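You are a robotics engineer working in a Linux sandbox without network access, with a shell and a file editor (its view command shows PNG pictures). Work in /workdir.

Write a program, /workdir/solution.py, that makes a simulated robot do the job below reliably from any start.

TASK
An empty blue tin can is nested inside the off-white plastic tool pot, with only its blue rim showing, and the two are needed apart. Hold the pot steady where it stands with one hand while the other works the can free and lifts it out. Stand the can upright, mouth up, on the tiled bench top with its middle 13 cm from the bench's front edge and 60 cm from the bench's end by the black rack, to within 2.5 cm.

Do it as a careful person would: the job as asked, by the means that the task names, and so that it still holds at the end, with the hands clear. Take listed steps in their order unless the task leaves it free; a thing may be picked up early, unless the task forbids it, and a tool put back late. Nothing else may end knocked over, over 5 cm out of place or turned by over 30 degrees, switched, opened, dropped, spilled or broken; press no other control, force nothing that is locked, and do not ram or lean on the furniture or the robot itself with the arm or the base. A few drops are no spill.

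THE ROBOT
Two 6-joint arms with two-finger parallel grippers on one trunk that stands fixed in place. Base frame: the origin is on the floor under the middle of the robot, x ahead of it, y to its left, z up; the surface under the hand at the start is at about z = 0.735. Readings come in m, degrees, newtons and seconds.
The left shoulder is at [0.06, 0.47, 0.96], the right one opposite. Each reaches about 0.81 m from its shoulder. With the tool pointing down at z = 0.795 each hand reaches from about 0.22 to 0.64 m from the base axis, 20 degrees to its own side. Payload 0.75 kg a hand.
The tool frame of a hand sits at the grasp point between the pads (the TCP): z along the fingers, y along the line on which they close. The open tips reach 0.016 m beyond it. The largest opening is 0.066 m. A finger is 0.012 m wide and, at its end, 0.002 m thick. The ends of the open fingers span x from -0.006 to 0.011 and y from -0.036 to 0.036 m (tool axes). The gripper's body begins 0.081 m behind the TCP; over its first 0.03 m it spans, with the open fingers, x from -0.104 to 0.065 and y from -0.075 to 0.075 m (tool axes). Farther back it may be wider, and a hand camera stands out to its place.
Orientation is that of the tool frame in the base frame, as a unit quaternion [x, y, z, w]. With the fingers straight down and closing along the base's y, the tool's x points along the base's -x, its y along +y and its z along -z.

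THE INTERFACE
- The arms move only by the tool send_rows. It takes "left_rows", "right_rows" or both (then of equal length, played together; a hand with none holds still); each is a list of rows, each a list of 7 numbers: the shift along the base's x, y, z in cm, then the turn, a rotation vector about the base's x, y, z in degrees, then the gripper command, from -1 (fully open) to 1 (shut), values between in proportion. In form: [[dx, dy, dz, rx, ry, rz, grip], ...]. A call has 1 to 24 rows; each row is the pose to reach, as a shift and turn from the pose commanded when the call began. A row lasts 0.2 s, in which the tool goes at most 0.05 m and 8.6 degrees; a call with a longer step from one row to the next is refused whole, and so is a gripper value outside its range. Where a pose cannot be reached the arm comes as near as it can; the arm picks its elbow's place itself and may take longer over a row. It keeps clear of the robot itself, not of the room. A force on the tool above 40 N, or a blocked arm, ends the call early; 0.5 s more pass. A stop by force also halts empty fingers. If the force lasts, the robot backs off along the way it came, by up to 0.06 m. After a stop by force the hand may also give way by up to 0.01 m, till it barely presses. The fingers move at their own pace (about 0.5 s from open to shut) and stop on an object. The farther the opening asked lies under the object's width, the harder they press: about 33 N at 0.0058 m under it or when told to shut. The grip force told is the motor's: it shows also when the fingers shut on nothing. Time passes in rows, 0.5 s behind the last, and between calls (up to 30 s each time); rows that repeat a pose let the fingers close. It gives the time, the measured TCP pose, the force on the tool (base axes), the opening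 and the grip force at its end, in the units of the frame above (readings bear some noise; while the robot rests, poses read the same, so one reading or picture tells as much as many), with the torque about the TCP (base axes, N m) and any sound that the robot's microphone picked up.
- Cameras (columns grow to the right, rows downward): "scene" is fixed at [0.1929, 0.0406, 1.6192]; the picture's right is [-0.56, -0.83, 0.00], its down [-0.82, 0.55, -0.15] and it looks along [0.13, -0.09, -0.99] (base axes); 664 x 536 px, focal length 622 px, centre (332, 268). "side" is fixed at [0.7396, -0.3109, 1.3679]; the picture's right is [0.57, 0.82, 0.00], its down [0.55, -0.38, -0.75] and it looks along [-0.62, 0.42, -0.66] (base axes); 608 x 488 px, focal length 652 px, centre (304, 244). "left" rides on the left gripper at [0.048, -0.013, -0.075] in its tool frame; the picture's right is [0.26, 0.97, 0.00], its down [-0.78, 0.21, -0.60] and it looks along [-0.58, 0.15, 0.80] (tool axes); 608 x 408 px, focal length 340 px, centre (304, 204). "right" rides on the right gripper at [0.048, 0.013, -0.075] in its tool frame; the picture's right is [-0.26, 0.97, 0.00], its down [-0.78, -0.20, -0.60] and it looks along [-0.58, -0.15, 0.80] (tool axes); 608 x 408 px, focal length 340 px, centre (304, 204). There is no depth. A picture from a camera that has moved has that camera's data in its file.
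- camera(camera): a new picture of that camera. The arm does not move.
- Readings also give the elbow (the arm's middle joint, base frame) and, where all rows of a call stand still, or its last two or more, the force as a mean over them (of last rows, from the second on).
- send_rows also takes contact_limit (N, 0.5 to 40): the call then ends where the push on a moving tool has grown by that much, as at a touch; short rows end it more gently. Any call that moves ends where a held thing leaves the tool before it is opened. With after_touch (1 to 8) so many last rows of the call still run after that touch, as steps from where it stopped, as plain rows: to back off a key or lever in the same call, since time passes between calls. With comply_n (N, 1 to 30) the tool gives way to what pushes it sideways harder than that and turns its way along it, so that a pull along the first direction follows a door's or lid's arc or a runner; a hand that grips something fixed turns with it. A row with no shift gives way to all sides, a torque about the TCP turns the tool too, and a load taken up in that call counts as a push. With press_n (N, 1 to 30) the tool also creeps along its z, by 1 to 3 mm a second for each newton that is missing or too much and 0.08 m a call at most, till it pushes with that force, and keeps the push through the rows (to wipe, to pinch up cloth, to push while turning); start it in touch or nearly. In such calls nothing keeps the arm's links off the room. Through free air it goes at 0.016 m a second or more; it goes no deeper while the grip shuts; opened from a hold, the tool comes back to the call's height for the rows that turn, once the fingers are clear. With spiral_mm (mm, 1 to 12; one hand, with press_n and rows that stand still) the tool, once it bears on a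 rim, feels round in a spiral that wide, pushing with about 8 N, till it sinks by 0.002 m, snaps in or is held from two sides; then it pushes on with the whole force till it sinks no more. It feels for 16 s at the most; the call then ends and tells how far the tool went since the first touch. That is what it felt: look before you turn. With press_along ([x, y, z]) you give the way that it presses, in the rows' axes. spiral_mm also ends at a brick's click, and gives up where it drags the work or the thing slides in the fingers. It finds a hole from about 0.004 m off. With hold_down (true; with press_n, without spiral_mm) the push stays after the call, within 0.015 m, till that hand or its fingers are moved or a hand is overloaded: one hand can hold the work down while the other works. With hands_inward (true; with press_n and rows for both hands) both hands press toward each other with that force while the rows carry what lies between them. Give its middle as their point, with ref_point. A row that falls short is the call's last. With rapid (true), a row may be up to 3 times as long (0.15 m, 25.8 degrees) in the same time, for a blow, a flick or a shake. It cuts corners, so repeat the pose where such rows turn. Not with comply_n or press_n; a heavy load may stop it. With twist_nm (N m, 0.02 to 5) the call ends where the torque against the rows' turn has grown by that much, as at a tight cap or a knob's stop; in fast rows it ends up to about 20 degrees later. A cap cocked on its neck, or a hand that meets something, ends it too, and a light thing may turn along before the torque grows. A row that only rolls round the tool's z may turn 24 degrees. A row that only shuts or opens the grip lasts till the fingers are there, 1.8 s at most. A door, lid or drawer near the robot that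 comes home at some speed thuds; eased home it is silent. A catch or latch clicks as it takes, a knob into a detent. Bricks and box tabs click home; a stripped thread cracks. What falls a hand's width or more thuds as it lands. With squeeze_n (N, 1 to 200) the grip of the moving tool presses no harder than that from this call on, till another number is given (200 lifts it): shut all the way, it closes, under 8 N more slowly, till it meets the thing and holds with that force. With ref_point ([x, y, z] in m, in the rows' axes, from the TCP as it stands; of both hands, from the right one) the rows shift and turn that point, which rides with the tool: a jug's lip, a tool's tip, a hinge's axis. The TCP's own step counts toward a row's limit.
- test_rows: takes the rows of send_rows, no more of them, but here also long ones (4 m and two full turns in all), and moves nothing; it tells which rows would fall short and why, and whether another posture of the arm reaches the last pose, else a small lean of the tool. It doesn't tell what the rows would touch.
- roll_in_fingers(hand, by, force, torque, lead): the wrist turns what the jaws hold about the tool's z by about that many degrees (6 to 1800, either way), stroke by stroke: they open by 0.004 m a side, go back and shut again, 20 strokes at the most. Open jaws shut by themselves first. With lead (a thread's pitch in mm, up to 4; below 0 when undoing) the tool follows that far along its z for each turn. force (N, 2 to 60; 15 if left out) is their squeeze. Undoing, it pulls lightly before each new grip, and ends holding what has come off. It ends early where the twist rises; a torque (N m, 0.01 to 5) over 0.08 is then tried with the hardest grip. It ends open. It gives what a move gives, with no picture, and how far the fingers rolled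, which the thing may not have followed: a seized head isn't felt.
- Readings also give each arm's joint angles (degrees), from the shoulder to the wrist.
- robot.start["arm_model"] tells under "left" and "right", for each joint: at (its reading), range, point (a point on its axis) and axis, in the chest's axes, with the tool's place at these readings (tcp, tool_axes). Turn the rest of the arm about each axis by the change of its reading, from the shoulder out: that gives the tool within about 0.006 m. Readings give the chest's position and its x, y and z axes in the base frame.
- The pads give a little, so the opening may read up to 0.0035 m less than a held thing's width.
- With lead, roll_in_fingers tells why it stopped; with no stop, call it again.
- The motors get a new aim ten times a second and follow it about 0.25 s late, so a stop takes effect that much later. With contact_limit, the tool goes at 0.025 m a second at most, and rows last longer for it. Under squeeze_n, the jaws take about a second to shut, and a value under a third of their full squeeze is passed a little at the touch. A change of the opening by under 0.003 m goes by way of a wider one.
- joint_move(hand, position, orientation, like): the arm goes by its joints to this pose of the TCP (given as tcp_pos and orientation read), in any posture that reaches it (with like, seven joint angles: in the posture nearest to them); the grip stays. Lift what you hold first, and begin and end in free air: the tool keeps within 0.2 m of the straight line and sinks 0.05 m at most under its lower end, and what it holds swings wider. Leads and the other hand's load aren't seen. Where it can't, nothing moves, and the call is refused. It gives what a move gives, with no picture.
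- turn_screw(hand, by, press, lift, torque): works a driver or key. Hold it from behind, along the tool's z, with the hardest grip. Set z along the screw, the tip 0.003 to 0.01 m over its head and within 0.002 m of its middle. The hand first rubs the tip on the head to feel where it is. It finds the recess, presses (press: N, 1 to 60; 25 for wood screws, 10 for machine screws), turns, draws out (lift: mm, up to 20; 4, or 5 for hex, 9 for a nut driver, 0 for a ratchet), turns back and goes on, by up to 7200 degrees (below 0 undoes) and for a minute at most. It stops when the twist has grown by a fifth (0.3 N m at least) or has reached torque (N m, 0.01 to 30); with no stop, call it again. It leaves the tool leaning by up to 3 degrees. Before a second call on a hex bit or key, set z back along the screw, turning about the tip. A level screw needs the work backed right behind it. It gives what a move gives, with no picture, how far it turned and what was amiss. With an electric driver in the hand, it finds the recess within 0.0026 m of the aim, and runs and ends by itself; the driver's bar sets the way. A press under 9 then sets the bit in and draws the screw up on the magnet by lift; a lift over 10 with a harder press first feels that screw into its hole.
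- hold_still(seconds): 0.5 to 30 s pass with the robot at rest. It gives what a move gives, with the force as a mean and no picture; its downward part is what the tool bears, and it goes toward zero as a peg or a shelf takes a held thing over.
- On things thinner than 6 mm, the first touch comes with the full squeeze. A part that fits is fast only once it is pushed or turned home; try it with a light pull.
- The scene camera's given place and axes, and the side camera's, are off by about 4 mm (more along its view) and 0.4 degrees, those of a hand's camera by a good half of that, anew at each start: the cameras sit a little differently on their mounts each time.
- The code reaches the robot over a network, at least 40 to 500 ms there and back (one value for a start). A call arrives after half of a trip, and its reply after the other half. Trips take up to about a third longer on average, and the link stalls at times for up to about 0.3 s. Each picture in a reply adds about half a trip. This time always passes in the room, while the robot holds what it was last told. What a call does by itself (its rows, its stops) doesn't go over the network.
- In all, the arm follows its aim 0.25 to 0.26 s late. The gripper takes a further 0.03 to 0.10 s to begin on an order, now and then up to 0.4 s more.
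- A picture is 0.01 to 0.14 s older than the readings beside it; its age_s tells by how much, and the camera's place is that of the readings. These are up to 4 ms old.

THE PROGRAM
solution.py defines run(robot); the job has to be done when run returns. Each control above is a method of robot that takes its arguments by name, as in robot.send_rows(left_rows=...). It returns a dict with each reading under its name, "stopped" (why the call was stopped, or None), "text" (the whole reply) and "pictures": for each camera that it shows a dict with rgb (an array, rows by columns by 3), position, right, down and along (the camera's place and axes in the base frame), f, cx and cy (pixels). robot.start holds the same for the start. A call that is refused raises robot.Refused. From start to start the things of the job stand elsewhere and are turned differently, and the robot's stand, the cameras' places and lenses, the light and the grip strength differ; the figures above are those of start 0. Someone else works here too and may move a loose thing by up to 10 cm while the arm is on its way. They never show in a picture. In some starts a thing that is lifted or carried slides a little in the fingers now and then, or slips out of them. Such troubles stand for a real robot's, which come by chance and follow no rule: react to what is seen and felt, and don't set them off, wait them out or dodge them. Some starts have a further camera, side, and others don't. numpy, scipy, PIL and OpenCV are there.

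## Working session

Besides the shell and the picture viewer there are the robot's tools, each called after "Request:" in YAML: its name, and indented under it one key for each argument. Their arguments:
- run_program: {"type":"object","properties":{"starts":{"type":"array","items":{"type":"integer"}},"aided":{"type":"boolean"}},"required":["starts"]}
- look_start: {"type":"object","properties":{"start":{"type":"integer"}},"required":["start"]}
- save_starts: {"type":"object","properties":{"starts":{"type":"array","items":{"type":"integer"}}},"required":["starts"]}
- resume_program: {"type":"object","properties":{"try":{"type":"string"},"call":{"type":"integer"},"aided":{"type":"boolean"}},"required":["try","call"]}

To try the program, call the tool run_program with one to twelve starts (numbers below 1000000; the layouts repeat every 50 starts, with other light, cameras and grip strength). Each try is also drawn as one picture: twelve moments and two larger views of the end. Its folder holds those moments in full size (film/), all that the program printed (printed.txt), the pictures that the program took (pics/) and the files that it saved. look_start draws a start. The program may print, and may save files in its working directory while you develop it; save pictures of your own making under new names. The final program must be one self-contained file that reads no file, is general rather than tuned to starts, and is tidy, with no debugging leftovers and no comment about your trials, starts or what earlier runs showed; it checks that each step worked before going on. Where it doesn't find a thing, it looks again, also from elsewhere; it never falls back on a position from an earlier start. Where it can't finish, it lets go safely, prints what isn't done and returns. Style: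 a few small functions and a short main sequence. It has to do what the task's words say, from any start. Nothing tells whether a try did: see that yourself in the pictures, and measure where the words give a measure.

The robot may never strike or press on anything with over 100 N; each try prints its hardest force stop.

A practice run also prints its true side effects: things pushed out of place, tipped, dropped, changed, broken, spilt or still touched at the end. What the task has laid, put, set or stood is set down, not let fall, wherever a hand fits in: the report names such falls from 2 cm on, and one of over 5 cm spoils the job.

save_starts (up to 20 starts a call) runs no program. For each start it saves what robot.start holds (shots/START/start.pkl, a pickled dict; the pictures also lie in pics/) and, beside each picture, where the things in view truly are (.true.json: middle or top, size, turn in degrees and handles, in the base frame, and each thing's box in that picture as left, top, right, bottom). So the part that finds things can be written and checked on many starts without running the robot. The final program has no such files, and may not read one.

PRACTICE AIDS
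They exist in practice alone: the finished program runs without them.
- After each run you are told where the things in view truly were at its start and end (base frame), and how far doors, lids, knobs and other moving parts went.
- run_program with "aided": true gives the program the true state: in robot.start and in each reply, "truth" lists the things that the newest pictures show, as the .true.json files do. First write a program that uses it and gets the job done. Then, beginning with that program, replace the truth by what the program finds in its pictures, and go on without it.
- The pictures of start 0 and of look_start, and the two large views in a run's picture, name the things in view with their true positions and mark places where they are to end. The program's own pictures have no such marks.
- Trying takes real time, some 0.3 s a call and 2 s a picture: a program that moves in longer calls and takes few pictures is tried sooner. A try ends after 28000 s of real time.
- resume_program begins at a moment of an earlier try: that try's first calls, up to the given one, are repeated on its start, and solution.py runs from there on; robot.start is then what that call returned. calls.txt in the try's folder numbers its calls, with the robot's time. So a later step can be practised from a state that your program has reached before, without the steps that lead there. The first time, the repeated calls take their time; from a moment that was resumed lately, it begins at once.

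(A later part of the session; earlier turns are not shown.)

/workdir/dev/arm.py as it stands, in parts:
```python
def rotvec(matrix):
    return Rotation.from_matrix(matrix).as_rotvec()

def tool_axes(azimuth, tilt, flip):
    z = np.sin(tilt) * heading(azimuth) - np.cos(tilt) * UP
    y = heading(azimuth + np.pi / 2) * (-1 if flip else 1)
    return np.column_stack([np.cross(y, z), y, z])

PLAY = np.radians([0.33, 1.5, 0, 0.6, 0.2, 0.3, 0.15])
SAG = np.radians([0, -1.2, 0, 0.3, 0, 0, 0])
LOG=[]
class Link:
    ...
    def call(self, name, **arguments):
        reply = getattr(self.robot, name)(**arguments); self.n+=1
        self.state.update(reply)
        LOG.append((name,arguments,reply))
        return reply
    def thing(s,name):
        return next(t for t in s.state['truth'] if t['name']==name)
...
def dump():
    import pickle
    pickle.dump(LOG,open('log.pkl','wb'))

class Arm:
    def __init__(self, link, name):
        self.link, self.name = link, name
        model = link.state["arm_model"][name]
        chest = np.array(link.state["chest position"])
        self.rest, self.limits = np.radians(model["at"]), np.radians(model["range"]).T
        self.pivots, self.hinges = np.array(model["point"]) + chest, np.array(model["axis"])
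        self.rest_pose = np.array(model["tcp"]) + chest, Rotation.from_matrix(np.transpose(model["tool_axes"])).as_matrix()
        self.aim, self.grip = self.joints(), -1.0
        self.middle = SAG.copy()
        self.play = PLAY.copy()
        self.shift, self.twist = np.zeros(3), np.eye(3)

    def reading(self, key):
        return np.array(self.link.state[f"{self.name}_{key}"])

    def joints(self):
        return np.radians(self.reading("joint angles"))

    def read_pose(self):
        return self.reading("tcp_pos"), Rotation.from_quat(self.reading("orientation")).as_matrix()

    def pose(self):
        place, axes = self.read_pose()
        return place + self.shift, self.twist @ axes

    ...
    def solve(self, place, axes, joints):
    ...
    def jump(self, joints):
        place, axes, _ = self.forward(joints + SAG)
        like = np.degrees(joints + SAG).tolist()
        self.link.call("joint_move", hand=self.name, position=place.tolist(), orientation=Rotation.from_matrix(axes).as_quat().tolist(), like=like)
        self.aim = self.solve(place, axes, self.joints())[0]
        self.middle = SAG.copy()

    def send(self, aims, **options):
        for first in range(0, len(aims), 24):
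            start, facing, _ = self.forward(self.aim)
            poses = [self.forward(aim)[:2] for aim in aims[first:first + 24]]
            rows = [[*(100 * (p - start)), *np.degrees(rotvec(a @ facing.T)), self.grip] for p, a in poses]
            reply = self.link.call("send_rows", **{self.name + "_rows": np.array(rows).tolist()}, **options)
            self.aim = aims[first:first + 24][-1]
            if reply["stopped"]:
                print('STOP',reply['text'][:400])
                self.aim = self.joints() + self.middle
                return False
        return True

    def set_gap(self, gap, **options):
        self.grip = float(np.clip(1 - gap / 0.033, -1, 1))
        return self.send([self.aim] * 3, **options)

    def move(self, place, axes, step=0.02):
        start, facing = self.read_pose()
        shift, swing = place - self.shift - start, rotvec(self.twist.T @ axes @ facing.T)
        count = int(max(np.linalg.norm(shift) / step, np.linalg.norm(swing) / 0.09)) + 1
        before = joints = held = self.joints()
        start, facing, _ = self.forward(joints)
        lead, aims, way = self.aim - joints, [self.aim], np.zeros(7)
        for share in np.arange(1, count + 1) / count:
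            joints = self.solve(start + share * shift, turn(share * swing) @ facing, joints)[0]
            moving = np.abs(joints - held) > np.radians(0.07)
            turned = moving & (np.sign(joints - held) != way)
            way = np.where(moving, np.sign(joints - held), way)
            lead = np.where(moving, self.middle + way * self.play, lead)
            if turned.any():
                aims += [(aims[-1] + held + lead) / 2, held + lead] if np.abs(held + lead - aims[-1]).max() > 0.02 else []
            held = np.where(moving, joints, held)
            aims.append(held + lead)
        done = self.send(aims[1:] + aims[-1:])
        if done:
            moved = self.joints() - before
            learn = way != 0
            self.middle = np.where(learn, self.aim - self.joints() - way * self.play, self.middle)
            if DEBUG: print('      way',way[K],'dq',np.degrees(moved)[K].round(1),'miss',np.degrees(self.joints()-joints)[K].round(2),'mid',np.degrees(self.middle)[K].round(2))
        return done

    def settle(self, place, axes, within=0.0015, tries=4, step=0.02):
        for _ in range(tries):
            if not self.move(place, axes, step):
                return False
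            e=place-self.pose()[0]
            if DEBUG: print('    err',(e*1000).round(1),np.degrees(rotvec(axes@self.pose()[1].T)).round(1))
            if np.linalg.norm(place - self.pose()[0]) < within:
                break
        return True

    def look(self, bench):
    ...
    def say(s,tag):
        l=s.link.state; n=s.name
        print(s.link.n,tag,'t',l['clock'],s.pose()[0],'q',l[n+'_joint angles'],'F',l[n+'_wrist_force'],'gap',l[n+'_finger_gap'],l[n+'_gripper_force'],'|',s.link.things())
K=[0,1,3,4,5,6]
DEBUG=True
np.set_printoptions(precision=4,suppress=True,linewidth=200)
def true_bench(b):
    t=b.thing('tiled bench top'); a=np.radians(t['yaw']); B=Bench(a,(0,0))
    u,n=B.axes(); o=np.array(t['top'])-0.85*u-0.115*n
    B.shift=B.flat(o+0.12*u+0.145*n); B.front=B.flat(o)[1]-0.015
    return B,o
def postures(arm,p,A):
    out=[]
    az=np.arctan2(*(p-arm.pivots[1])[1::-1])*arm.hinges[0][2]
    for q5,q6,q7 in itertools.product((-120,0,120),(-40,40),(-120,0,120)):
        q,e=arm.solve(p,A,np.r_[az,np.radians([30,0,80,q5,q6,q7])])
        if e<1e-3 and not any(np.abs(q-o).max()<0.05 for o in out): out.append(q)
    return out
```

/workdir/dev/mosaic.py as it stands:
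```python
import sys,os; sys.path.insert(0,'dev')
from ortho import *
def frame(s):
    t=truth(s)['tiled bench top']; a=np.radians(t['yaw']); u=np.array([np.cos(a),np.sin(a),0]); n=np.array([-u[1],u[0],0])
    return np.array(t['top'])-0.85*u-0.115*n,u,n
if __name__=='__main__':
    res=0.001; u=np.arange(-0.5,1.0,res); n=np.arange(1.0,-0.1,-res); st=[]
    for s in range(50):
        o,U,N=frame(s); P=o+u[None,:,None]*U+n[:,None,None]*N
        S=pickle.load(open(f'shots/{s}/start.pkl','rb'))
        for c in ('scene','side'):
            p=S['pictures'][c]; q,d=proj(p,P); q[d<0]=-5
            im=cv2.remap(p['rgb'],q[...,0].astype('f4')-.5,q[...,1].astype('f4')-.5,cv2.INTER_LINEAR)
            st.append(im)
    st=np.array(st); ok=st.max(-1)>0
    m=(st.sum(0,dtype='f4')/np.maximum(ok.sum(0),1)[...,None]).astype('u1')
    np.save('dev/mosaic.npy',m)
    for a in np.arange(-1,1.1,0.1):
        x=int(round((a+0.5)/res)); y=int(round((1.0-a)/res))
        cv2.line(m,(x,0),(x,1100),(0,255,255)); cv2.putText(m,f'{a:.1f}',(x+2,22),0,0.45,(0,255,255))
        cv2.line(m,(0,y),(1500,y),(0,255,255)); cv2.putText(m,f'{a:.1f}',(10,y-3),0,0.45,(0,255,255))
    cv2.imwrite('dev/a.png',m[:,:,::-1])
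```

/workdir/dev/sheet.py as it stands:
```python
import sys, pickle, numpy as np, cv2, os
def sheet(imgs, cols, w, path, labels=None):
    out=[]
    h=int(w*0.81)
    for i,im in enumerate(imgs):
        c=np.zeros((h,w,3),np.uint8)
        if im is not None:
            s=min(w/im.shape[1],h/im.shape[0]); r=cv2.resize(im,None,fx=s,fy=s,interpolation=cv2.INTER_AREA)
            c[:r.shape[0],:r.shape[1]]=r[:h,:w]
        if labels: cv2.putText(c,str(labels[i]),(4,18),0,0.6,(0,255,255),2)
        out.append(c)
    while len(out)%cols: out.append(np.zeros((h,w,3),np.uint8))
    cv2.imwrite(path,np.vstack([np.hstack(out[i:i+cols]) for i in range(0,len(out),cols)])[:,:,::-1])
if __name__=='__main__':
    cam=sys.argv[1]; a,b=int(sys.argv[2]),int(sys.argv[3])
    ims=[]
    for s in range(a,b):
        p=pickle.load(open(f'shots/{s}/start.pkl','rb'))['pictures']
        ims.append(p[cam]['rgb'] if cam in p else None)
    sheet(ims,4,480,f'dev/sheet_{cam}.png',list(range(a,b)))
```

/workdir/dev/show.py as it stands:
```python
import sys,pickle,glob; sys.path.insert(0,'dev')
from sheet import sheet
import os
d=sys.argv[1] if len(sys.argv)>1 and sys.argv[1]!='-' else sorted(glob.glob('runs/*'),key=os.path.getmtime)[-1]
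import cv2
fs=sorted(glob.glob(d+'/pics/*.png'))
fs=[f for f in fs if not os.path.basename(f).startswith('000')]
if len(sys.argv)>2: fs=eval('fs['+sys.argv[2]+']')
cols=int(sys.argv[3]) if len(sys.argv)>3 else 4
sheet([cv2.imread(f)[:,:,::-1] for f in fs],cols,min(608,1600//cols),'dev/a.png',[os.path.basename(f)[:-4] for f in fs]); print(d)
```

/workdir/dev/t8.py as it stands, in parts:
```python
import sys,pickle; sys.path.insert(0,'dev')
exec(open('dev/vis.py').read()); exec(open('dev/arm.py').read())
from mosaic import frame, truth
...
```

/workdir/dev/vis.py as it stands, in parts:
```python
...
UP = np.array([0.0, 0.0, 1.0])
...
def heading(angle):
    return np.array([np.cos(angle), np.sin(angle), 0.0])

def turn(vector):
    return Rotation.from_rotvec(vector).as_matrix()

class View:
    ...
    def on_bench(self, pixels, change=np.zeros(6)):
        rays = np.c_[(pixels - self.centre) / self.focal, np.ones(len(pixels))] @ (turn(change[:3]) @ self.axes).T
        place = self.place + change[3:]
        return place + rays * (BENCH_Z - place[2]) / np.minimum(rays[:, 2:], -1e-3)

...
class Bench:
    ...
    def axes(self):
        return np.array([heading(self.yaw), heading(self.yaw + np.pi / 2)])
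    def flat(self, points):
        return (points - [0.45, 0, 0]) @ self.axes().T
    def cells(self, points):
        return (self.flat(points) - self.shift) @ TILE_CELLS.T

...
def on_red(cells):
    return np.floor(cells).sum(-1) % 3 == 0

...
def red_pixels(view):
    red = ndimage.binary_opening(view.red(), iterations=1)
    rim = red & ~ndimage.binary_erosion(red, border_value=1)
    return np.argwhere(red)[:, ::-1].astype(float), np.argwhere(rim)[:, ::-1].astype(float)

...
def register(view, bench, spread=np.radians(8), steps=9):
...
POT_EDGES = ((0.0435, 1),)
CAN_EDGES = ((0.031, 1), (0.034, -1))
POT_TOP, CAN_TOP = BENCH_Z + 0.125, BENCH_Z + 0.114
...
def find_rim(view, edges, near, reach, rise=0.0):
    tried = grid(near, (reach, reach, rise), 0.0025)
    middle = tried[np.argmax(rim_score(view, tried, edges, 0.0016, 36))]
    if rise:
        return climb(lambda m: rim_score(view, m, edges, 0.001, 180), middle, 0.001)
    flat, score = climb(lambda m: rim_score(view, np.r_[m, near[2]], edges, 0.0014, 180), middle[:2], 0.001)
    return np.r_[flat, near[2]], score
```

```bash
cd /workdir && python3 - <<'EOF'
import re
s=open('dev/arm.py').read()
s=s.replace('''PLAY = np.radians([0.33, 1.5, 0, 0.6, 0.2, 0.3, 0.15])
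SAG = np.radians([0, -1.2, 0, 0.3, 0, 0, 0])''','''PLAY = np.radians([0.2, 1.1, 0, 0.4, 0.1, 0.15, 0.08])
SAG = np.radians([0, -1.2, 0, 0.3, 0, 0, 0])''')
s=s.replace('''        self.aim, self.grip = self.joints(), -1.0
        self.middle = SAG.copy()
        self.play = PLAY.copy()
''','''        self.aim, self.grip = self.joints(), -1.0
        self.slack = np.column_stack([SAG, PLAY])
        self.doubt = np.tile(np.eye(2), (7, 1, 1))
''')
s=s.replace('''        return np.radians(self.reading("joint angles"))
''','''        return self.solve(*self.read_pose(), np.radians(self.reading("joint angles")))[0]
''')
s=s.replace('''        self.middle = SAG.copy()

    def send''','''        self.doubt += np.diag([1.0, 0.25])

    def send''')
s=s.replace("self.aim = self.joints() + self.middle","self.aim = self.joints() + self.slack[:, 0]")
a=s.index("    def move(self"); b=s.index("    def settle(")
s=s[:a]+'''    def move(self, place, axes, step=0.02, free=True):
        start, facing = self.read_pose()
        shift, swing = place - self.shift - start, rotvec(self.twist.T @ axes @ facing.T)
        count = int(max(np.linalg.norm(shift) / step, np.linalg.norm(swing) / 0.09)) + 1
        before = joints = held = self.joints()
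        aims, way = [self.aim], np.zeros(7)
        for share in np.arange(1, count + 1) / count:
            joints = self.solve(start + share * shift, turn(share * swing) @ facing, joints)[0]
            way = np.where(np.abs(joints - held) > 0.001, np.sign(joints - held), way)
            lead = np.where(way, self.slack[:, 0] + way * self.slack[:, 1], self.aim - before)
            if np.abs(held + lead - aims[-1]).max() > 0.015:
                aims.append(held + lead)
            held = np.where(np.abs(joints - held) > 0.001, joints, held)
            aims.append(held + lead)
        done = self.send(aims[1:] + aims[-1:])
        if done and free:
            self.learn(way, np.linalg.norm(shift))
        if DEBUG>1: print('      way',way[K],'dq',np.degrees(self.joints()-before)[K].round(1),'miss',np.degrees(self.joints()-joints)[K].round(2),'mid',np.degrees(self.slack[K,0]).round(2),'play',np.degrees(self.slack[K,1]).round(2))
        return done

    def learn(self, way, distance):
        self.doubt += np.diag([4.0, 1.0]) * (distance + 0.005)
        for joint in np.flatnonzero(way):
            weights = np.array([1, way[joint]])
            gain = self.doubt[joint] @ weights / (weights @ self.doubt[joint] @ weights + 0.005)
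            self.slack[joint] += gain * (self.aim[joint] - self.joints()[joint] - weights @ self.slack[joint])
            self.doubt[joint] -= np.outer(gain, weights @ self.doubt[joint])

'''+s[b:]
s=s.replace("DEBUG=True","DEBUG=2")
open('dev/arm.py','w').write(s)
EOF
cat > dev/e5.py <<'EOF'
def sight(arm,B,edges,near,tag):
    v=arm.look(B); m,q=find_rim(v,edges,near,0.025,0.01); print('  ',tag,m,round(q,2)); return m
def run(robot):
    b=Link(robot); L,R=Arm(b,'left'),Arm(b,'right')
    try:
        B,o=true_bench(b); u,n=B.axes()
        p,A=R.pose(); R.move(p+[0,-0.15,0.05],A,0.04)
        pot=np.array(b.thing('white tool pot')['centre']); pot[2]=POT_TOP
        az=np.arctan2(*(pot-L.pivots[1])[1::-1])+np.radians(20); th=np.radians(22)
        A=tool_axes(az,np.pi/2-th,True); f=heading(az)
        G=lambda:pot-f*0.0335-A@[0.008,0,0.016]-UP*0.02
        hov=G()-f*0.03+UP*0.08
        q=min(postures(L,hov,A),key=lambda q:np.abs(q[4:]).max())
        L.jump(q); L.say('jump'); pot=sight(L,B,POT_EDGES,pot,'pot')
        L.settle(G()-f*0.025+UP*0.045,A); pot=sight(L,B,POT_EDGES,pot,'pot')
        L.settle(G()-f*0.012,A); b.call('camera',camera='left'); L.say('near')
        L.move(G()+f*0.002,A,step=0.003,free=False); L.say('touch'); print(G()+f*0.002)
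        b.call('camera',camera='left');b.call('camera',camera='side')
        for force in (3,8):
            L.set_gap(0,squeeze_n=force); L.say('shut %d'%force); b.call('hold_still',seconds=3); L.say('wait')
        b.call('camera',camera='left')
        can=np.array(b.thing('blue tool can')['centre']); can[2]=CAN_TOP
        az=np.arctan2(*(can-R.pivots[1])[1::-1])+np.radians(20)
        C=tool_axes(az,np.radians(28),True)
        G=lambda:can-C@[0.002,0,0.016]-UP*0.014
        q=min(postures(R,G()+UP*0.11,C),key=lambda q:np.abs(q[4:]).max()); print(np.degrees(q))
        R.jump(q); R.say('jump'); can=sight(R,B,CAN_EDGES,can,'can')
        R.settle(G()+UP*0.05,C); can=sight(R,B,CAN_EDGES,can,'can')
        R.set_gap(0.025); R.settle(G(),C,step=0.008); R.say('in'); b.call('camera',camera='right')
        R.set_gap(0.066); R.say('open'); b.call('hold_still',seconds=1); R.say('open');L.say('')
        b.call('camera',camera='right');b.call('camera',camera='side')
        R.move(G()+UP*0.05,C,step=0.008); b.call('camera',camera='side'); R.say('lift')
        R.move(G()+UP*0.14,C,step=0.008); b.call('camera',camera='side'); b.call('camera',camera='right'); R.say('lift'); L.say('')
        L.set_gap(0,squeeze_n=200); L.say('shut hard'); b.call('hold_still',seconds=3); L.say('wait');b.call('camera',camera='side');R.say('')
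    finally: dump()
EOF
cat dev/vis.py dev/arm.py dev/e5.py > solution.py
```

```text
(no output)
```

Request:
run_program:
  starts: [0]
  aided: true

```text
start 0: the program ran to its end; ended at 72 s after 41 calls; force stops 0; side effects: tool can is still touched; picture: runs/010_start0/film.png
truly, at the start (base frame, m): white tool pot middle [0.438, -0.099, 0.798], turned -45.0 degrees; blue tool can middle [0.442, -0.103, 0.794], turned -45.0 degrees; tiled bench top top [0.813, -0.389, 0.735], turned -45.0 degrees; green carrier bag middle [0.581, 0.209, 0.762]; brown scrap board middle [0.58, 0.24, 0.746], turned -70.0 degrees; yellow scrap board middle [0.651, 0.195, 0.758], turned -13.0 degrees; key scrap board middle [0.651, 0.163, 0.746], turned -35.0 degrees
truly, at the end (base frame, m): white tool pot middle [0.449, -0.119, 0.798], turned -40.0 degrees; blue tool can middle [0.454, -0.124, 0.93], turned -42.0 degrees; green carrier bag middle [0.581, 0.209, 0.762]; key scrap board middle [0.651, 0.163, 0.746], turned -35.0 degrees; brown scrap board middle [0.58, 0.24, 0.746], turned -70.0 degrees; yellow scrap board middle [0.651, 0.195, 0.758], turned -13.0 degrees
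.1 [ 0.4495 -0.1231  0.8507] q [37.4, 25.9, 0.0, 100.3, 26.5, 26.9, 135.1] F [-8.0, -3.6, 11.5] gap 0.0248 0.0 | pot [0.45, -0.113, 0.798] yaw -41.0 tilt 0; can [0.452, -0.115, 0.794] yaw -41.0 tilt 0;
30 open t 56.1 [ 0.4498 -0.1205  0.8553] q [37.7, 25.6, 0.0, 100.1, 26.5, 26.8, 135.1] F [-2.2, -1.2, 1.2] gap 0.0472 0.0 | pot [0.451, -0.115, 0.798] yaw -40.0 tilt 0; can [0.451, -0.116, 0.794] yaw -41.0 tilt 0;
31 open t 57.8 [ 0.4498 -0.1205  0.8553] q [37.7, 25.6, 0.0, 100.1, 26.5, 26.8, 135.2] F [-1.8, -0.6, 0.2] gap 0.0472 0.0 | pot [0.451, -0.115, 0.798] yaw -40.0 tilt 0; can [0.451, -0.116, 0.794] yaw -41.0 tilt 0;
31  t 57.8 [ 0.3939 -0.0595  0.8435] q [69.5, 48.7, 0.0, 85.7, -121.6, 34.9, -41.8] F [-0.7, 2.4, 2.2] gap 0.0 14.0 | pot [0.451, -0.115, 0.798] yaw -40.0 tilt 0; can [0.451, -0.116, 0.794] yaw -41.0 tilt 0;
      way [-1. -1. -1. -1.  1.  1.] dq [-0.3 -2.7 -2.  -4.7  7.1  5. ] miss [-0.04  1.89  0.4   0.5  -0.27 -0.73] mid [-0.12 -1.4  -0.42  0.08  0.28  0.24] play [0.2  1.57 0.56 0.03 0.12 0.05]
35 lift t 61.0 [ 0.4454 -0.1261  0.8794] q [37.3, 22.9, 0.0, 98.0, 21.6, 34.0, 140.3] F [0.2, 3.0, -13.9] gap 0.0475 0.1 | pot [0.449, -0.119, 0.798] yaw -40.0 tilt 0; can [0.446, -0.124, 0.818] yaw -41.0 tilt 1;
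      way [ 0. -1. -1. -1.  1.  1.] dq [-0.3 -8.1 -9.5 -6.  15.   8.4] miss [-0.31 -0.05 -0.01 -0.02  0.31  0.42] mid [-0.12 -1.37 -0.41  0.09  0.04 -0.09] play [ 0.2   1.56  0.56  0.03  0.06 -0.03]
38 lift t 65.2 [ 0.4493 -0.1269  0.9884] q [37.1, 14.8, 0.0, 88.6, 15.6, 48.9, 148.8] F [2.2, 1.6, -12.3] gap 0.0476 0.0 | pot [0.449, -0.119, 0.798] yaw -40.0 tilt 0; can [0.453, -0.124, 0.926] yaw -42.0 tilt 0;
38  t 65.2 [ 0.394  -0.0594  0.8429] q [69.5, 48.7, 0.0, 85.7, -121.6, 34.9, -41.8] F [-1.0, 1.2, 1.0] gap 0.0 14.2 | pot [0.449, -0.119, 0.798] yaw -40.0 tilt 0; can [0.453, -0.124, 0.926] yaw -42.0 tilt 0;
39 shut hard t 67.4 [ 0.394  -0.0594  0.8428] q [69.5, 48.7, 0.0, 85.7, -121.6, 34.9, -41.8] F [-0.1, 0.9, 1.6] gap 0.0 14.4 | pot [0.449, -0.119, 0.798] yaw -40.0 tilt 0; can [0.453, -0.124, 0.927] yaw -42.0 tilt 0;
40 wait t 71.2 [ 0.394  -0.0594  0.8425] q [69.5, 48.7, 0.0, 85.7, -121.6, 34.9, -41.8] F [0.1, 0.3, 1.0] gap 0.0 14.6 | pot [0.449, -0.119, 0.798] yaw -40.0 tilt 0; can [0.454, -0.124, 0.929] yaw -42.0 tilt 0;
41  t 71.2 [ 0.4501 -0.1267  0.9917] q [37.1, 14.6, 0.0, 88.4, 15.6, 49.0, 148.8] F [4.6, 3.0, -8.1] gap 0.0478 0.2 | pot [0.449, -0.119, 0.798] yaw -40.0 tilt 0; can [0.454, -0.124, 0.929] yaw -42.0 tilt 0;
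```

```bash
cd /workdir && cat runs/010_start0/printed.txt | head -70; python3 dev/show.py - : 4
```

```text
      way [-1. -1.  1. -1.  1. -1.] dq [-18.  -18.9  14.8   0.3   3.  -18. ] miss [-0.29 -0.99 -0.08  0.5  -0.04 -0.26] mid [ 0.17 -0.62  0.35 -0.29  0.02  0.15] play [ 0.08  0.69  0.43  0.3   0.17 -0.03]
2 jump t 5.7 [ 0.3718 -0.0504  0.9266] q [68.4, 31.1, 0.0, 97.4, -112.8, 32.3, -50.0] F [-0.6, -1.8, 3.6] gap 0.066 0.1 | pot [0.438, -0.099, 0.798] yaw -45.0 tilt 0; can [0.442, -0.103, 0.794] yaw -45.0 tilt 0;
  reg [0.8 0.7 3.4] [20.8 20.7  1.7] (np.float64(0.983127946406418), 24182)
   pot [ 0.4366 -0.099   0.8625] 0.86
      way [ 1.  1. -1. -1.  1.  1.] dq [ 2.   6.9 -1.4 -8.7  1.3  8.5] miss [ 0.03  0.12  0.92 -0.36 -0.08  0.41] mid [-0.02 -1.28 -0.28  0.22  0.05 -0.26] play [ 0.19  1.05  0.74 -0.03  0.18 -0.07]
    err [ 2.2 -3.6  7.1] [-0.8 -0.5  0.2]
      way [ 0. -1. -1.  1.  1. -1.] dq [ 0.1  0.  -1.1  0.7  0.1 -0.5] miss [ 0.1   0.14 -0.25  0.38  0.07 -0.11] mid [-0.02 -1.35 -0.09  0.03 -0.   -0.2 ] play [ 0.19  1.13  0.69 -0.22  0.16 -0.13]
    err [0.2 0.8 0.1] [ 0.1 -0.1 -0.2]
  reg [0.4 1.3 1.7] [19.7 33.9 12. ] (np.float64(0.759960702980024), 18322)
   pot [ 0.4321 -0.0882  0.8703] 0.99
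      way [ 1.  1. -1. -1.  1.  1.] dq [ 0.3  8.1 -4.6 -1.7  3.2  3.1] miss [ 0.11 -0.21  0.47 -0.1  -0.07  0.36] mid [-0.11 -1.2  -0.46  0.11  0.05 -0.46] play [ 0.17  1.18  0.78 -0.24  0.18 -0.22]
    err [ 1.9 -1.   0.7] [-0.  -0.3  0.1]
      way [-1.  1. -1.  1.  1. -1.] dq [-0.1  0.3 -0.7  0.1  0.3 -0.2] miss [-0.02  0.12 -0.25  0.04  0.2   0.15] mid [-0.09 -1.28 -0.28  0.09 -0.1  -0.55] play [ 0.16  1.16  0.74 -0.26  0.14 -0.15]
    err [-1.   0.5 -0.8] [ 0.3  0.1 -0.2]
9 near t 13.7 [ 0.3821 -0.0511  0.8496] q [70.6, 46.4, 0.0, 89.6, -122.5, 37.1, -39.0] F [-5.3, 14.8, 7.6] gap 0.066 0.1 | pot [0.438, -0.099, 0.798] yaw -45.0 tilt 0; can [0.442, -0.103, 0.794] yaw -45.0 tilt 0;
      way [-1.  1. -1.  1. -1. -1.] dq [-1.   1.7 -3.5  1.4 -1.7 -2.6] miss [-0.05  0.21 -0.27  0.33  0.11 -0.22] mid [-0.09 -1.28 -0.28  0.09 -0.1  -0.55] play [ 0.16  1.16  0.74 -0.26  0.14 -0.15]
10 touch t 16.0 [ 0.3936 -0.0588  0.8482] q [69.7, 48.1, 0.0, 86.0, -121.1, 35.4, -41.6] F [-7.7, 17.5, 7.4] gap 0.066 0.0 | pot [0.439, -0.099, 0.798] yaw -45.0 tilt 0; can [0.442, -0.103, 0.794] yaw -45.0 tilt 0;
[ 0.3924 -0.0589  0.8489]
13 shut 3 t 22.6 [ 0.3938 -0.06    0.8467] q [69.6, 48.3, 0.0, 85.8, -121.5, 34.9, -41.8] F [-1.3, 2.4, 3.3] gap 0.0 14.0 | pot [0.449, -0.112, 0.798] yaw -41.0 tilt 0; can [0.452, -0.115, 0.794] yaw -41.0 tilt 0;
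14 wait t 26.4 [ 0.394  -0.0599  0.8462] q [69.5, 48.4, 0.0, 85.8, -121.5, 34.9, -41.8] F [-1.6, 2.0, 3.7] gap 0.0 14.5 | pot [0.449, -0.112, 0.798] yaw -41.0 tilt 0; can [0.452, -0.115, 0.794] yaw -41.0 tilt 0;
15 shut 8 t 27.8 [ 0.3941 -0.0596  0.8458] q [69.5, 48.4, 0.0, 85.8, -121.5, 34.9, -41.8] F [-2.8, 2.1, 3.9] gap 0.0 14.7 | pot [0.449, -0.112, 0.798] yaw -41.0 tilt 0; can [0.452, -0.115, 0.794] yaw -41.0 tilt 0;
16 wait t 31.6 [ 0.3942 -0.0595  0.8454] q [69.5, 48.4, 0.0, 85.8, -121.6, 34.9, -41.8] F [-2.4, 1.8, 3.1] gap 0.0 14.2 | pot [0.449, -0.112, 0.798] yaw -41.0 tilt 0; can [0.452, -0.115, 0.794] yaw -41.0 tilt 0;
[ 37.4959  17.7413   0.      90.3514  15.5401  47.1329 147.1803]
18 jump t 34.6 [ 0.4443 -0.1285  0.9603] q [37.3, 16.7, 0.0, 91.4, 15.4, 47.5, 146.8] F [-10.6, -9.2, -0.9] gap 0.066 0.1 | pot [0.449, -0.112, 0.798] yaw -41.0 tilt 0; can [0.452, -0.115, 0.794] yaw -41.0 tilt 0;
  reg [-3.4  2.9  1. ] [ 7.5  0.  -5.3] (np.float64(0.9849503009939801), 14286)
   can [ 0.4567 -0.1136  0.8482] 0.95
      way [ 1.  1.  1.  1. -1. -1.] dq [  0.3   3.4   9.6   7.4 -16.   -6.8] miss [-0.13  0.12  0.92  0.13  0.06  0.15] mid [ 0.24 -0.69 -0.38 -0.37 -0.02  0.03] play [0.13 0.64 0.25 0.25 0.19 0.  ]
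    err [3.7 3.9 6.8] [ 0.6 -1.   0.3]
      way [ 1. -1. -1. -1. -1. -1.] dq [ 0.3 -0.  -0.7 -0.9 -0.2  0.1] miss [ 0.2   0.12  0.2  -0.77 -0.09  0.27] mid [ 0.09 -0.76 -0.48  0.02  0.05 -0.17] play [ 0.09  0.7   0.35 -0.12  0.17  0.05]
    err [1.4 0.5 2.6] [ 0.6  0.1 -0.4]
      way [-1. -1. -1.  1.  1. -1.] dq [-0.  -0.  -0.3  0.7 -0.  -0.6] miss [ 0.17  0.07 -0.04 -0.08 -0.1  -0.36] mid [ 0.01 -0.8  -0.46  0.07  0.1   0.08] play [ 0.17  0.72  0.34 -0.09  0.22 -0.01]
    err [ 0.5 -1.2  0.2] [ 0.1  0.2 -0.5]
  reg [-2.4  1.9  0.7] [-1.1 -2.8 -5.4] (np.float64(0.9891275167785235), 14900)
   can [ 0.4526 -0.1161  0.8491] 0.96
      way [-1.  1.  1.  1. -1. -1.] dq [-0.1  5.7  0.6  3.2 -4.5 -4. ] miss [ 0.19 -0.34  0.03 -0.53 -0.09  0.28] mid [-0.1  -0.56 -0.47  0.48  0.17 -0.13] play [0.2  0.81 0.34 0.02 0.2  0.04]
    err [ 0.3 -0.9 -2.7] [ 0.   0.4 -0.2]
      way [-1.  1.  0.  1.  1. -1.] dq [-0.2  0.1 -0.2  0.9  0.4 -0.7] miss [ 0.   -0.23 -0.12  0.37  0.31 -0.44] mid [-0.11 -0.4  -0.47  0.21 -0.    0.18] play [ 0.2   0.85  0.34 -0.05  0.07 -0.04]
    err [ 0.3 -1.1 -2.6] [-0.2  0.  -0.3]
      way [ 0.  1.  1. -1. -1.  1.] dq [ 0.1  0.1 -0.1 -0.6 -0.4  0.9] miss [ 0.07 -0.16 -0.19 -0.22 -0.06  0.46] mid [-0.11 -0.28 -0.33  0.33  0.03 -0.05] play [ 0.2   0.88  0.37 -0.15  0.05 -0.26]
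    err [-1.  -1.1 -2.5] [-0.2  0.2  0.2]
      way [-1.  1.  1.  1.  1. -1.] dq [-0.   0.1 -0.   0.  -0.  -0. ] miss [ 0.06 -0.11 -0.23 -0.19 -0.06  0.42] mid [-0.15 -0.2  -0.16  0.45  0.07 -0.3 ] play [ 0.21  0.9   0.41 -0.08  0.07 -0.12]
    err [-1.2 -1.2 -2.3] [-0.2  0.2  0.2]
28 in t 48.1 [ 0.4495 -0.1231  0.8507] q [37.4, 25.9, 0.0, 100.3, 26.5, 26.9, 135.1] F [-8.0, -3.6, 11.5] gap 0.0248 0.0 | pot [0.45, -0.113, 0.798] yaw -41.0 tilt 0; can [0.452, -0.115, 0.794] yaw -41.0 tilt 0;
30 open t 56.1 [ 0.4498 -0.1205  0.8553] q [37.7, 25.6, 0.0, 100.1, 26.5, 26.8, 135.1] F [-2.2, -1.2, 1.2] gap 0.0472 0.0 | pot [0.451, -0.115, 0.798] yaw -40.0 tilt 0; can [0.451, -0.116, 0.794] yaw -41.0 tilt 0;
31 open t 57.8 [ 0.4498 -0.1205  0.8553] q [37.7, 25.6, 0.0, 100.1, 26.5, 26.8, 135.2] F [-1.8, -0.6, 0.2] gap 0.0472 0.0 | pot [0.451, -0.115, 0.798] yaw -40.0 tilt 0; can [0.451, -0.116, 0.794] yaw -41.0 tilt 0;
31  t 57.8 [ 0.3939 -0.0595  0.8435] q [69.5, 48.7, 0.0, 85.7, -121.6, 34.9, -41.8] F [-0.7, 2.4, 2.2] gap 0.0 14.0 | pot [0.451, -0.115, 0.798] yaw -40.0 tilt 0; can [0.451, -0.116, 0.794] yaw -41.0 tilt 0;
      way [-1. -1. -1. -1.  1.  1.] dq [-0.3 -2.7 -2.  -4.7  7.1  5. ] miss [-0.04  1.89  0.4   0.5  -0.27 -0.73] mid [-0.12 -1.4  -0.42  0.08  0.28  0.24] play [0.2  1.57 0.56 0.03 0.12 0.05]
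35 lift t 61.0 [ 0.4454 -0.1261  0.8794] q [37.3, 22.9, 0.0, 98.0, 21.6, 34.0, 140.3] F [0.2, 3.0, -13.9] gap 0.0475 0.1 | pot [0.449, -0.119, 0.798] yaw -40.0 tilt 0; can [0.446, -0.124, 0.818] yaw -41.0 tilt 1;
      way [ 0. -1. -1. -1.  1.  1.] dq [-0.3 -8.1 -9.5 -6.  15.   8.4] miss [-0.31 -0.05 -0.01 -0.02  0.31  0.42] mid [-0.12 -1.37 -0.41  0.09  0.04 -0.09] play [ 0.2   1.56  0.56  0.03  0.06 -0.03]
38 lift t 65.2 [ 0.4493 -0.1269  0.9884] q [37.1, 14.8, 0.0, 88.6, 15.6, 48.9, 148.8] F [2.2, 1.6, -12.3] gap 0.0476 0.0 | pot [0.449, -0.119, 0.798] yaw -40.0 tilt 0; can [0.453, -0.124, 0.926] yaw -42.0 tilt 0;
38  t 65.2 [ 0.394  -0.0594  0.8429] q [69.5, 48.7, 0.0, 85.7, -121.6, 34.9, -41.8] F [-1.0, 1.2, 1.0] gap 0.0 14.2 | pot [0.449, -0.119, 0.798] yaw -40.0 tilt 0; can [0.453, -0.124, 0.926] yaw -42.0 tilt 0;
39 shut hard t 67.4 [ 0.394  -0.0594  0.8428] q [69.5, 48.7, 0.0, 85.7, -121.6, 34.9, -41.8] F [-0.1, 0.9, 1.6] gap 0.0 14.4 | pot [0.449, -0.119, 0.798] yaw -40.0 tilt 0; can [0.453, -0.124, 0.927] yaw -42.0 tilt 0;
40 wait t 71.2 [ 0.394  -0.0594  0.8425] q [69.5, 48.7, 0.0, 85.7, -121.6, 34.9, -41.8] F [0.1, 0.3, 1.0] gap 0.0 14.6 | pot [0.449, -0.119, 0.798] yaw -40.0 tilt 0; can [0.454, -0.124, 0.929] yaw -42.0 tilt 0;
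41  t 71.2 [ 0.4501 -0.1267  0.9917] q [37.1, 14.6, 0.0, 88.4, 15.6, 49.0, 148.8] F [4.6, 3.0, -8.1] gap 0.0478 0.2 | pot [0.449, -0.119, 0.798] yaw -40.0 tilt 0; can [0.454, -0.124, 0.929] yaw -42.0 tilt 0;
runs/010_start0
```

View /workdir/dev/a.png

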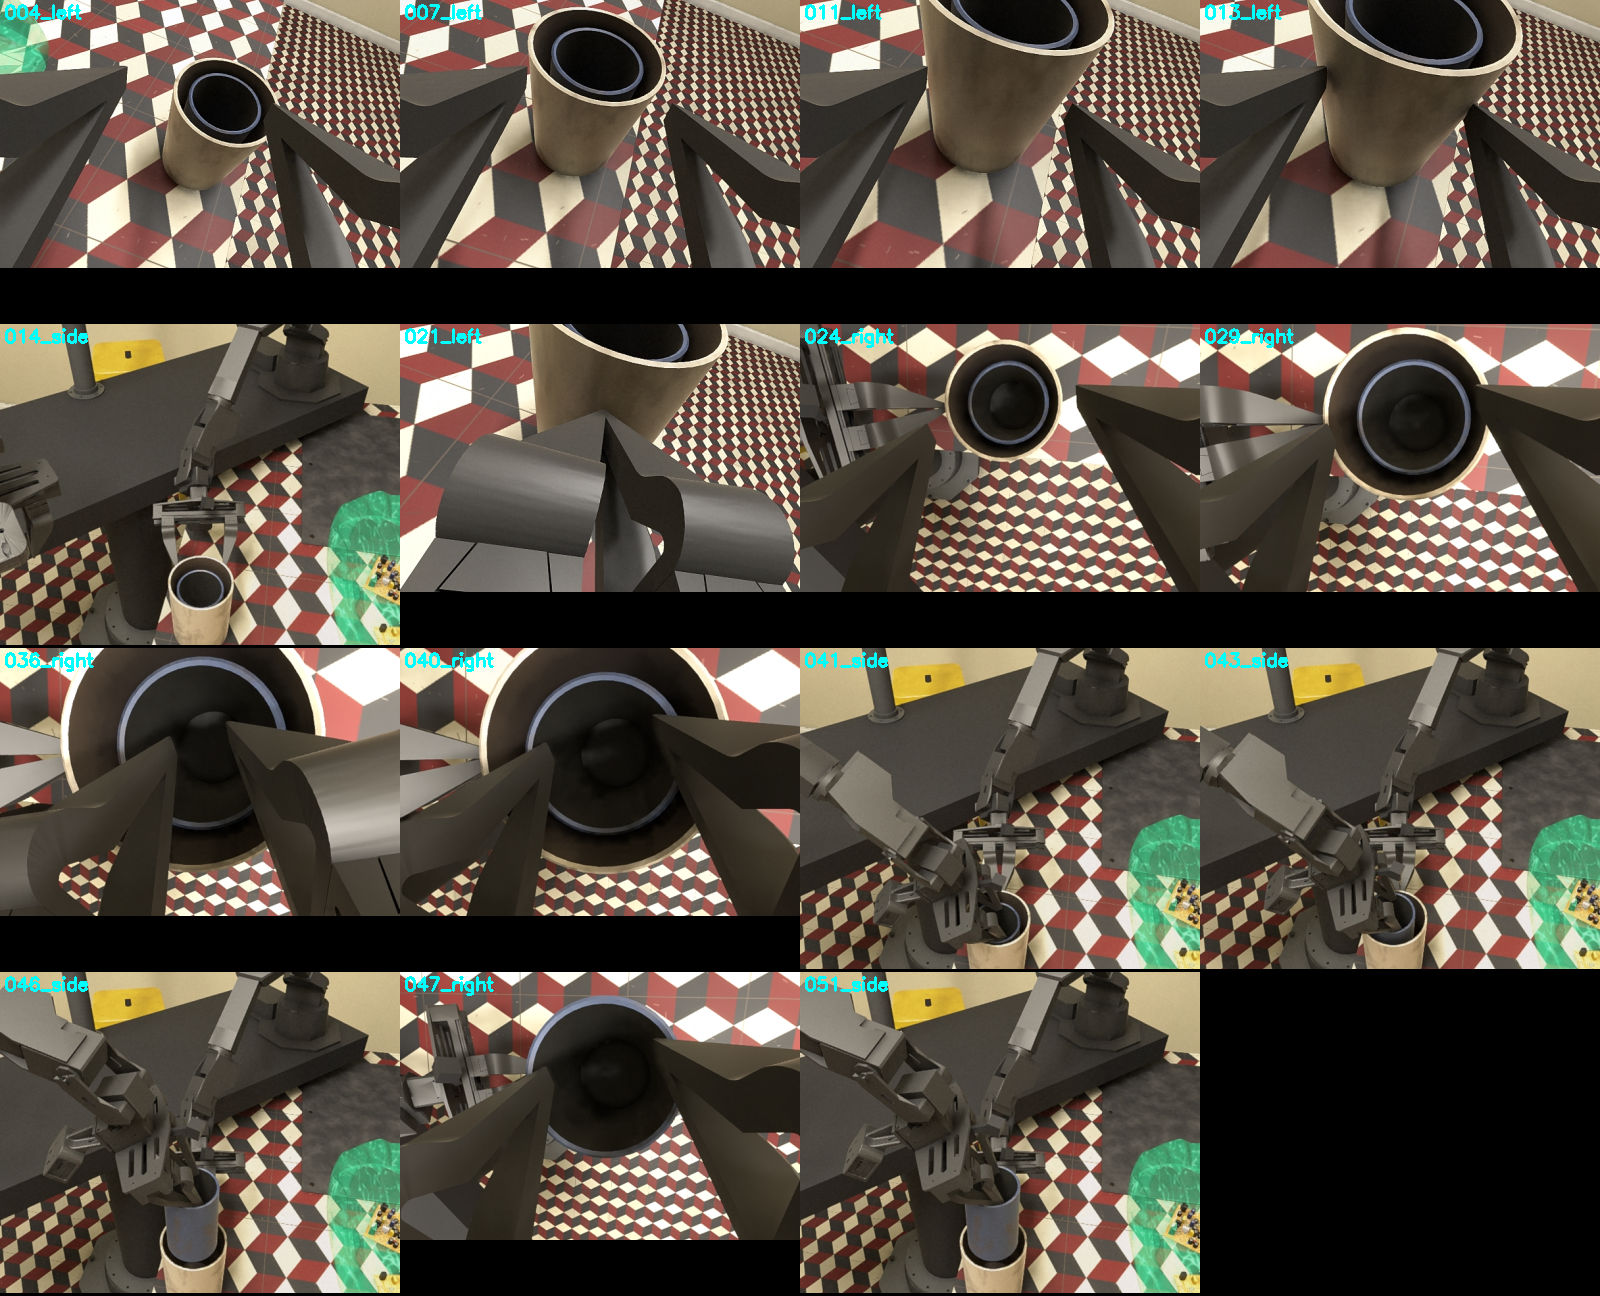

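```bash
cd /workdir && cat > dev/t9.py <<'EOF'
import sys,pickle,time,glob,json; sys.path.insert(0,'dev')
exec(open('dev/vis.py').read()); exec(open('dev/arm.py').read())
from mosaic import frame
np.set_printoptions(precision=1,suppress=True,linewidth=200)
class F: pass
ims=[]
for d in sys.argv[1:]:
    s=int(d.split('start')[1]); LOG=pickle.load(open(d+'/log.pkl','rb'))
    T={t['name']:t for t in json.load(open(f'shots/{s}/pics/000_scene.true.json'))['things']}
    f=F(); f.thing=lambda n:T[n]; B,o=true_bench(f)
    for i,(name,arg,rep) in enumerate(LOG):
        if name!='camera' or arg['camera'] not in('left','right'): continue
        v=View(rep['pictures'][arg['camera']]); t=time.time(); ch=register(v,B)
        if ch is None: print(d,i,None); continue
        print(d,i,arg['camera'],'q %.2f %d'%v.quality,'h %.3f'%(v.place[2]-0.735),np.degrees(ch[:3]),ch[3:]*1000,round(time.time()-t,2))
        if v.quality[0]<0.95:
            im=rep['pictures'][arg['camera']]['rgb'].copy()
            fa,_=red_pixels(v); P=v.on_bench(fa); ok=on_red(B.cells(P)); ins=B.flat(P)[:,1]>B.front+0.01
            fa=fa.astype(int); im[fa[ok&ins,1],fa[ok&ins,0]]=(0,255,0); im[fa[~ok&ins,1],fa[~ok&ins,0]]=(255,0,255); im[fa[~ins,1],fa[~ins,0]]=(0,0,255)
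            ims.append(cv2.resize(im,(456,306)))
ims=ims[:12]
while len(ims)%3: ims.append(ims[0]*0)
if ims: cv2.imwrite('dev/a.png',np.vstack([np.hstack(ims[i:i+3]) for i in range(0,len(ims),3)])[:,:,::-1])
EOF
python3 dev/t9.py runs/010_start0 runs/009_start0
```

```text
runs/010_start0 2 left q 0.98 24182 h 0.265 [0.8 0.7 3.4] [19.1 17.5  2.7] 0.47
runs/010_start0 5 left q 0.76 18322 h 0.233 [0.4 1.3 1.7] [20.1 32.5 13.1] 0.58
runs/010_start0 8 left q 0.76 19528 h 0.190 [-0.3  2.6  1. ] [27.  37.3 16.4] 0.52
runs/010_start0 10 left q 0.83 13236 h 0.221 [ 5.7  6.9 10.3] [ 25.2 -29.7  48.9] 0.53
runs/010_start0 16 left q 0.99 15759 h 0.171 [1.6 0.1 4.5] [ -1.9 -66.6   2.1] 0.23
runs/010_start0 18 right q 0.98 14286 h 0.307 [-3.4  2.9  1. ] [11.9  5.6 -6.4] 0.27
runs/010_start0 22 right q 0.99 14900 h 0.251 [-2.4  1.9  0.7] [ 1.9  1.1 -5.7] 0.28
runs/010_start0 28 right q 0.96 8437 h 0.206 [-2.5 -0.6 -1.1] [-13.7   2.4  -3.3] 0.23
runs/010_start0 31 right q 0.96 10092 h 0.213 [-4.1  1.7  0.8] [-0.   9.5 -1.9] 0.28
runs/010_start0 37 right q 0.98 17959 h 0.340 [-2.6  1.4  0.3] [ 4.4  5.3 -7.5] 0.3
runs/009_start0 2 left q 0.99 22127 h 0.271 [1.2 0.2 3. ] [13.9 14.4 -3.3] 0.38
runs/009_start0 7 left q 0.99 19116 h 0.275 [1.2 0.3 3. ] [15.  13.5 -2.8] 0.38
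runs/009_start0 12 left q 0.99 17331 h 0.211 [0.5 0.  3.3] [19.  18.9  0.7] 0.37
runs/009_start0 17 left q 0.73 23831 h 0.195 [-1.   6.3  0.3] [36.  33.2 25.1] 0.54
runs/009_start0 22 left q 0.88 23381 h 0.183 [-9.7 12.9  4.7] [58.1 49.1 39.2] 0.59
runs/009_start0 27 left q 0.84 23493 h 0.143 [12.3 -3.2  6.5] [  9.8 -22.1  13.7] 0.48
runs/009_start0 33 left q 0.99 9602 h 0.127 [ 0.8 -0.1  3.5] [ -0.2 -61.1  -2.6] 0.22
runs/009_start0 39 left q 0.98 18599 h 0.177 [2.  1.2 4.9] [21.8  9.4 12.2] 0.34
```

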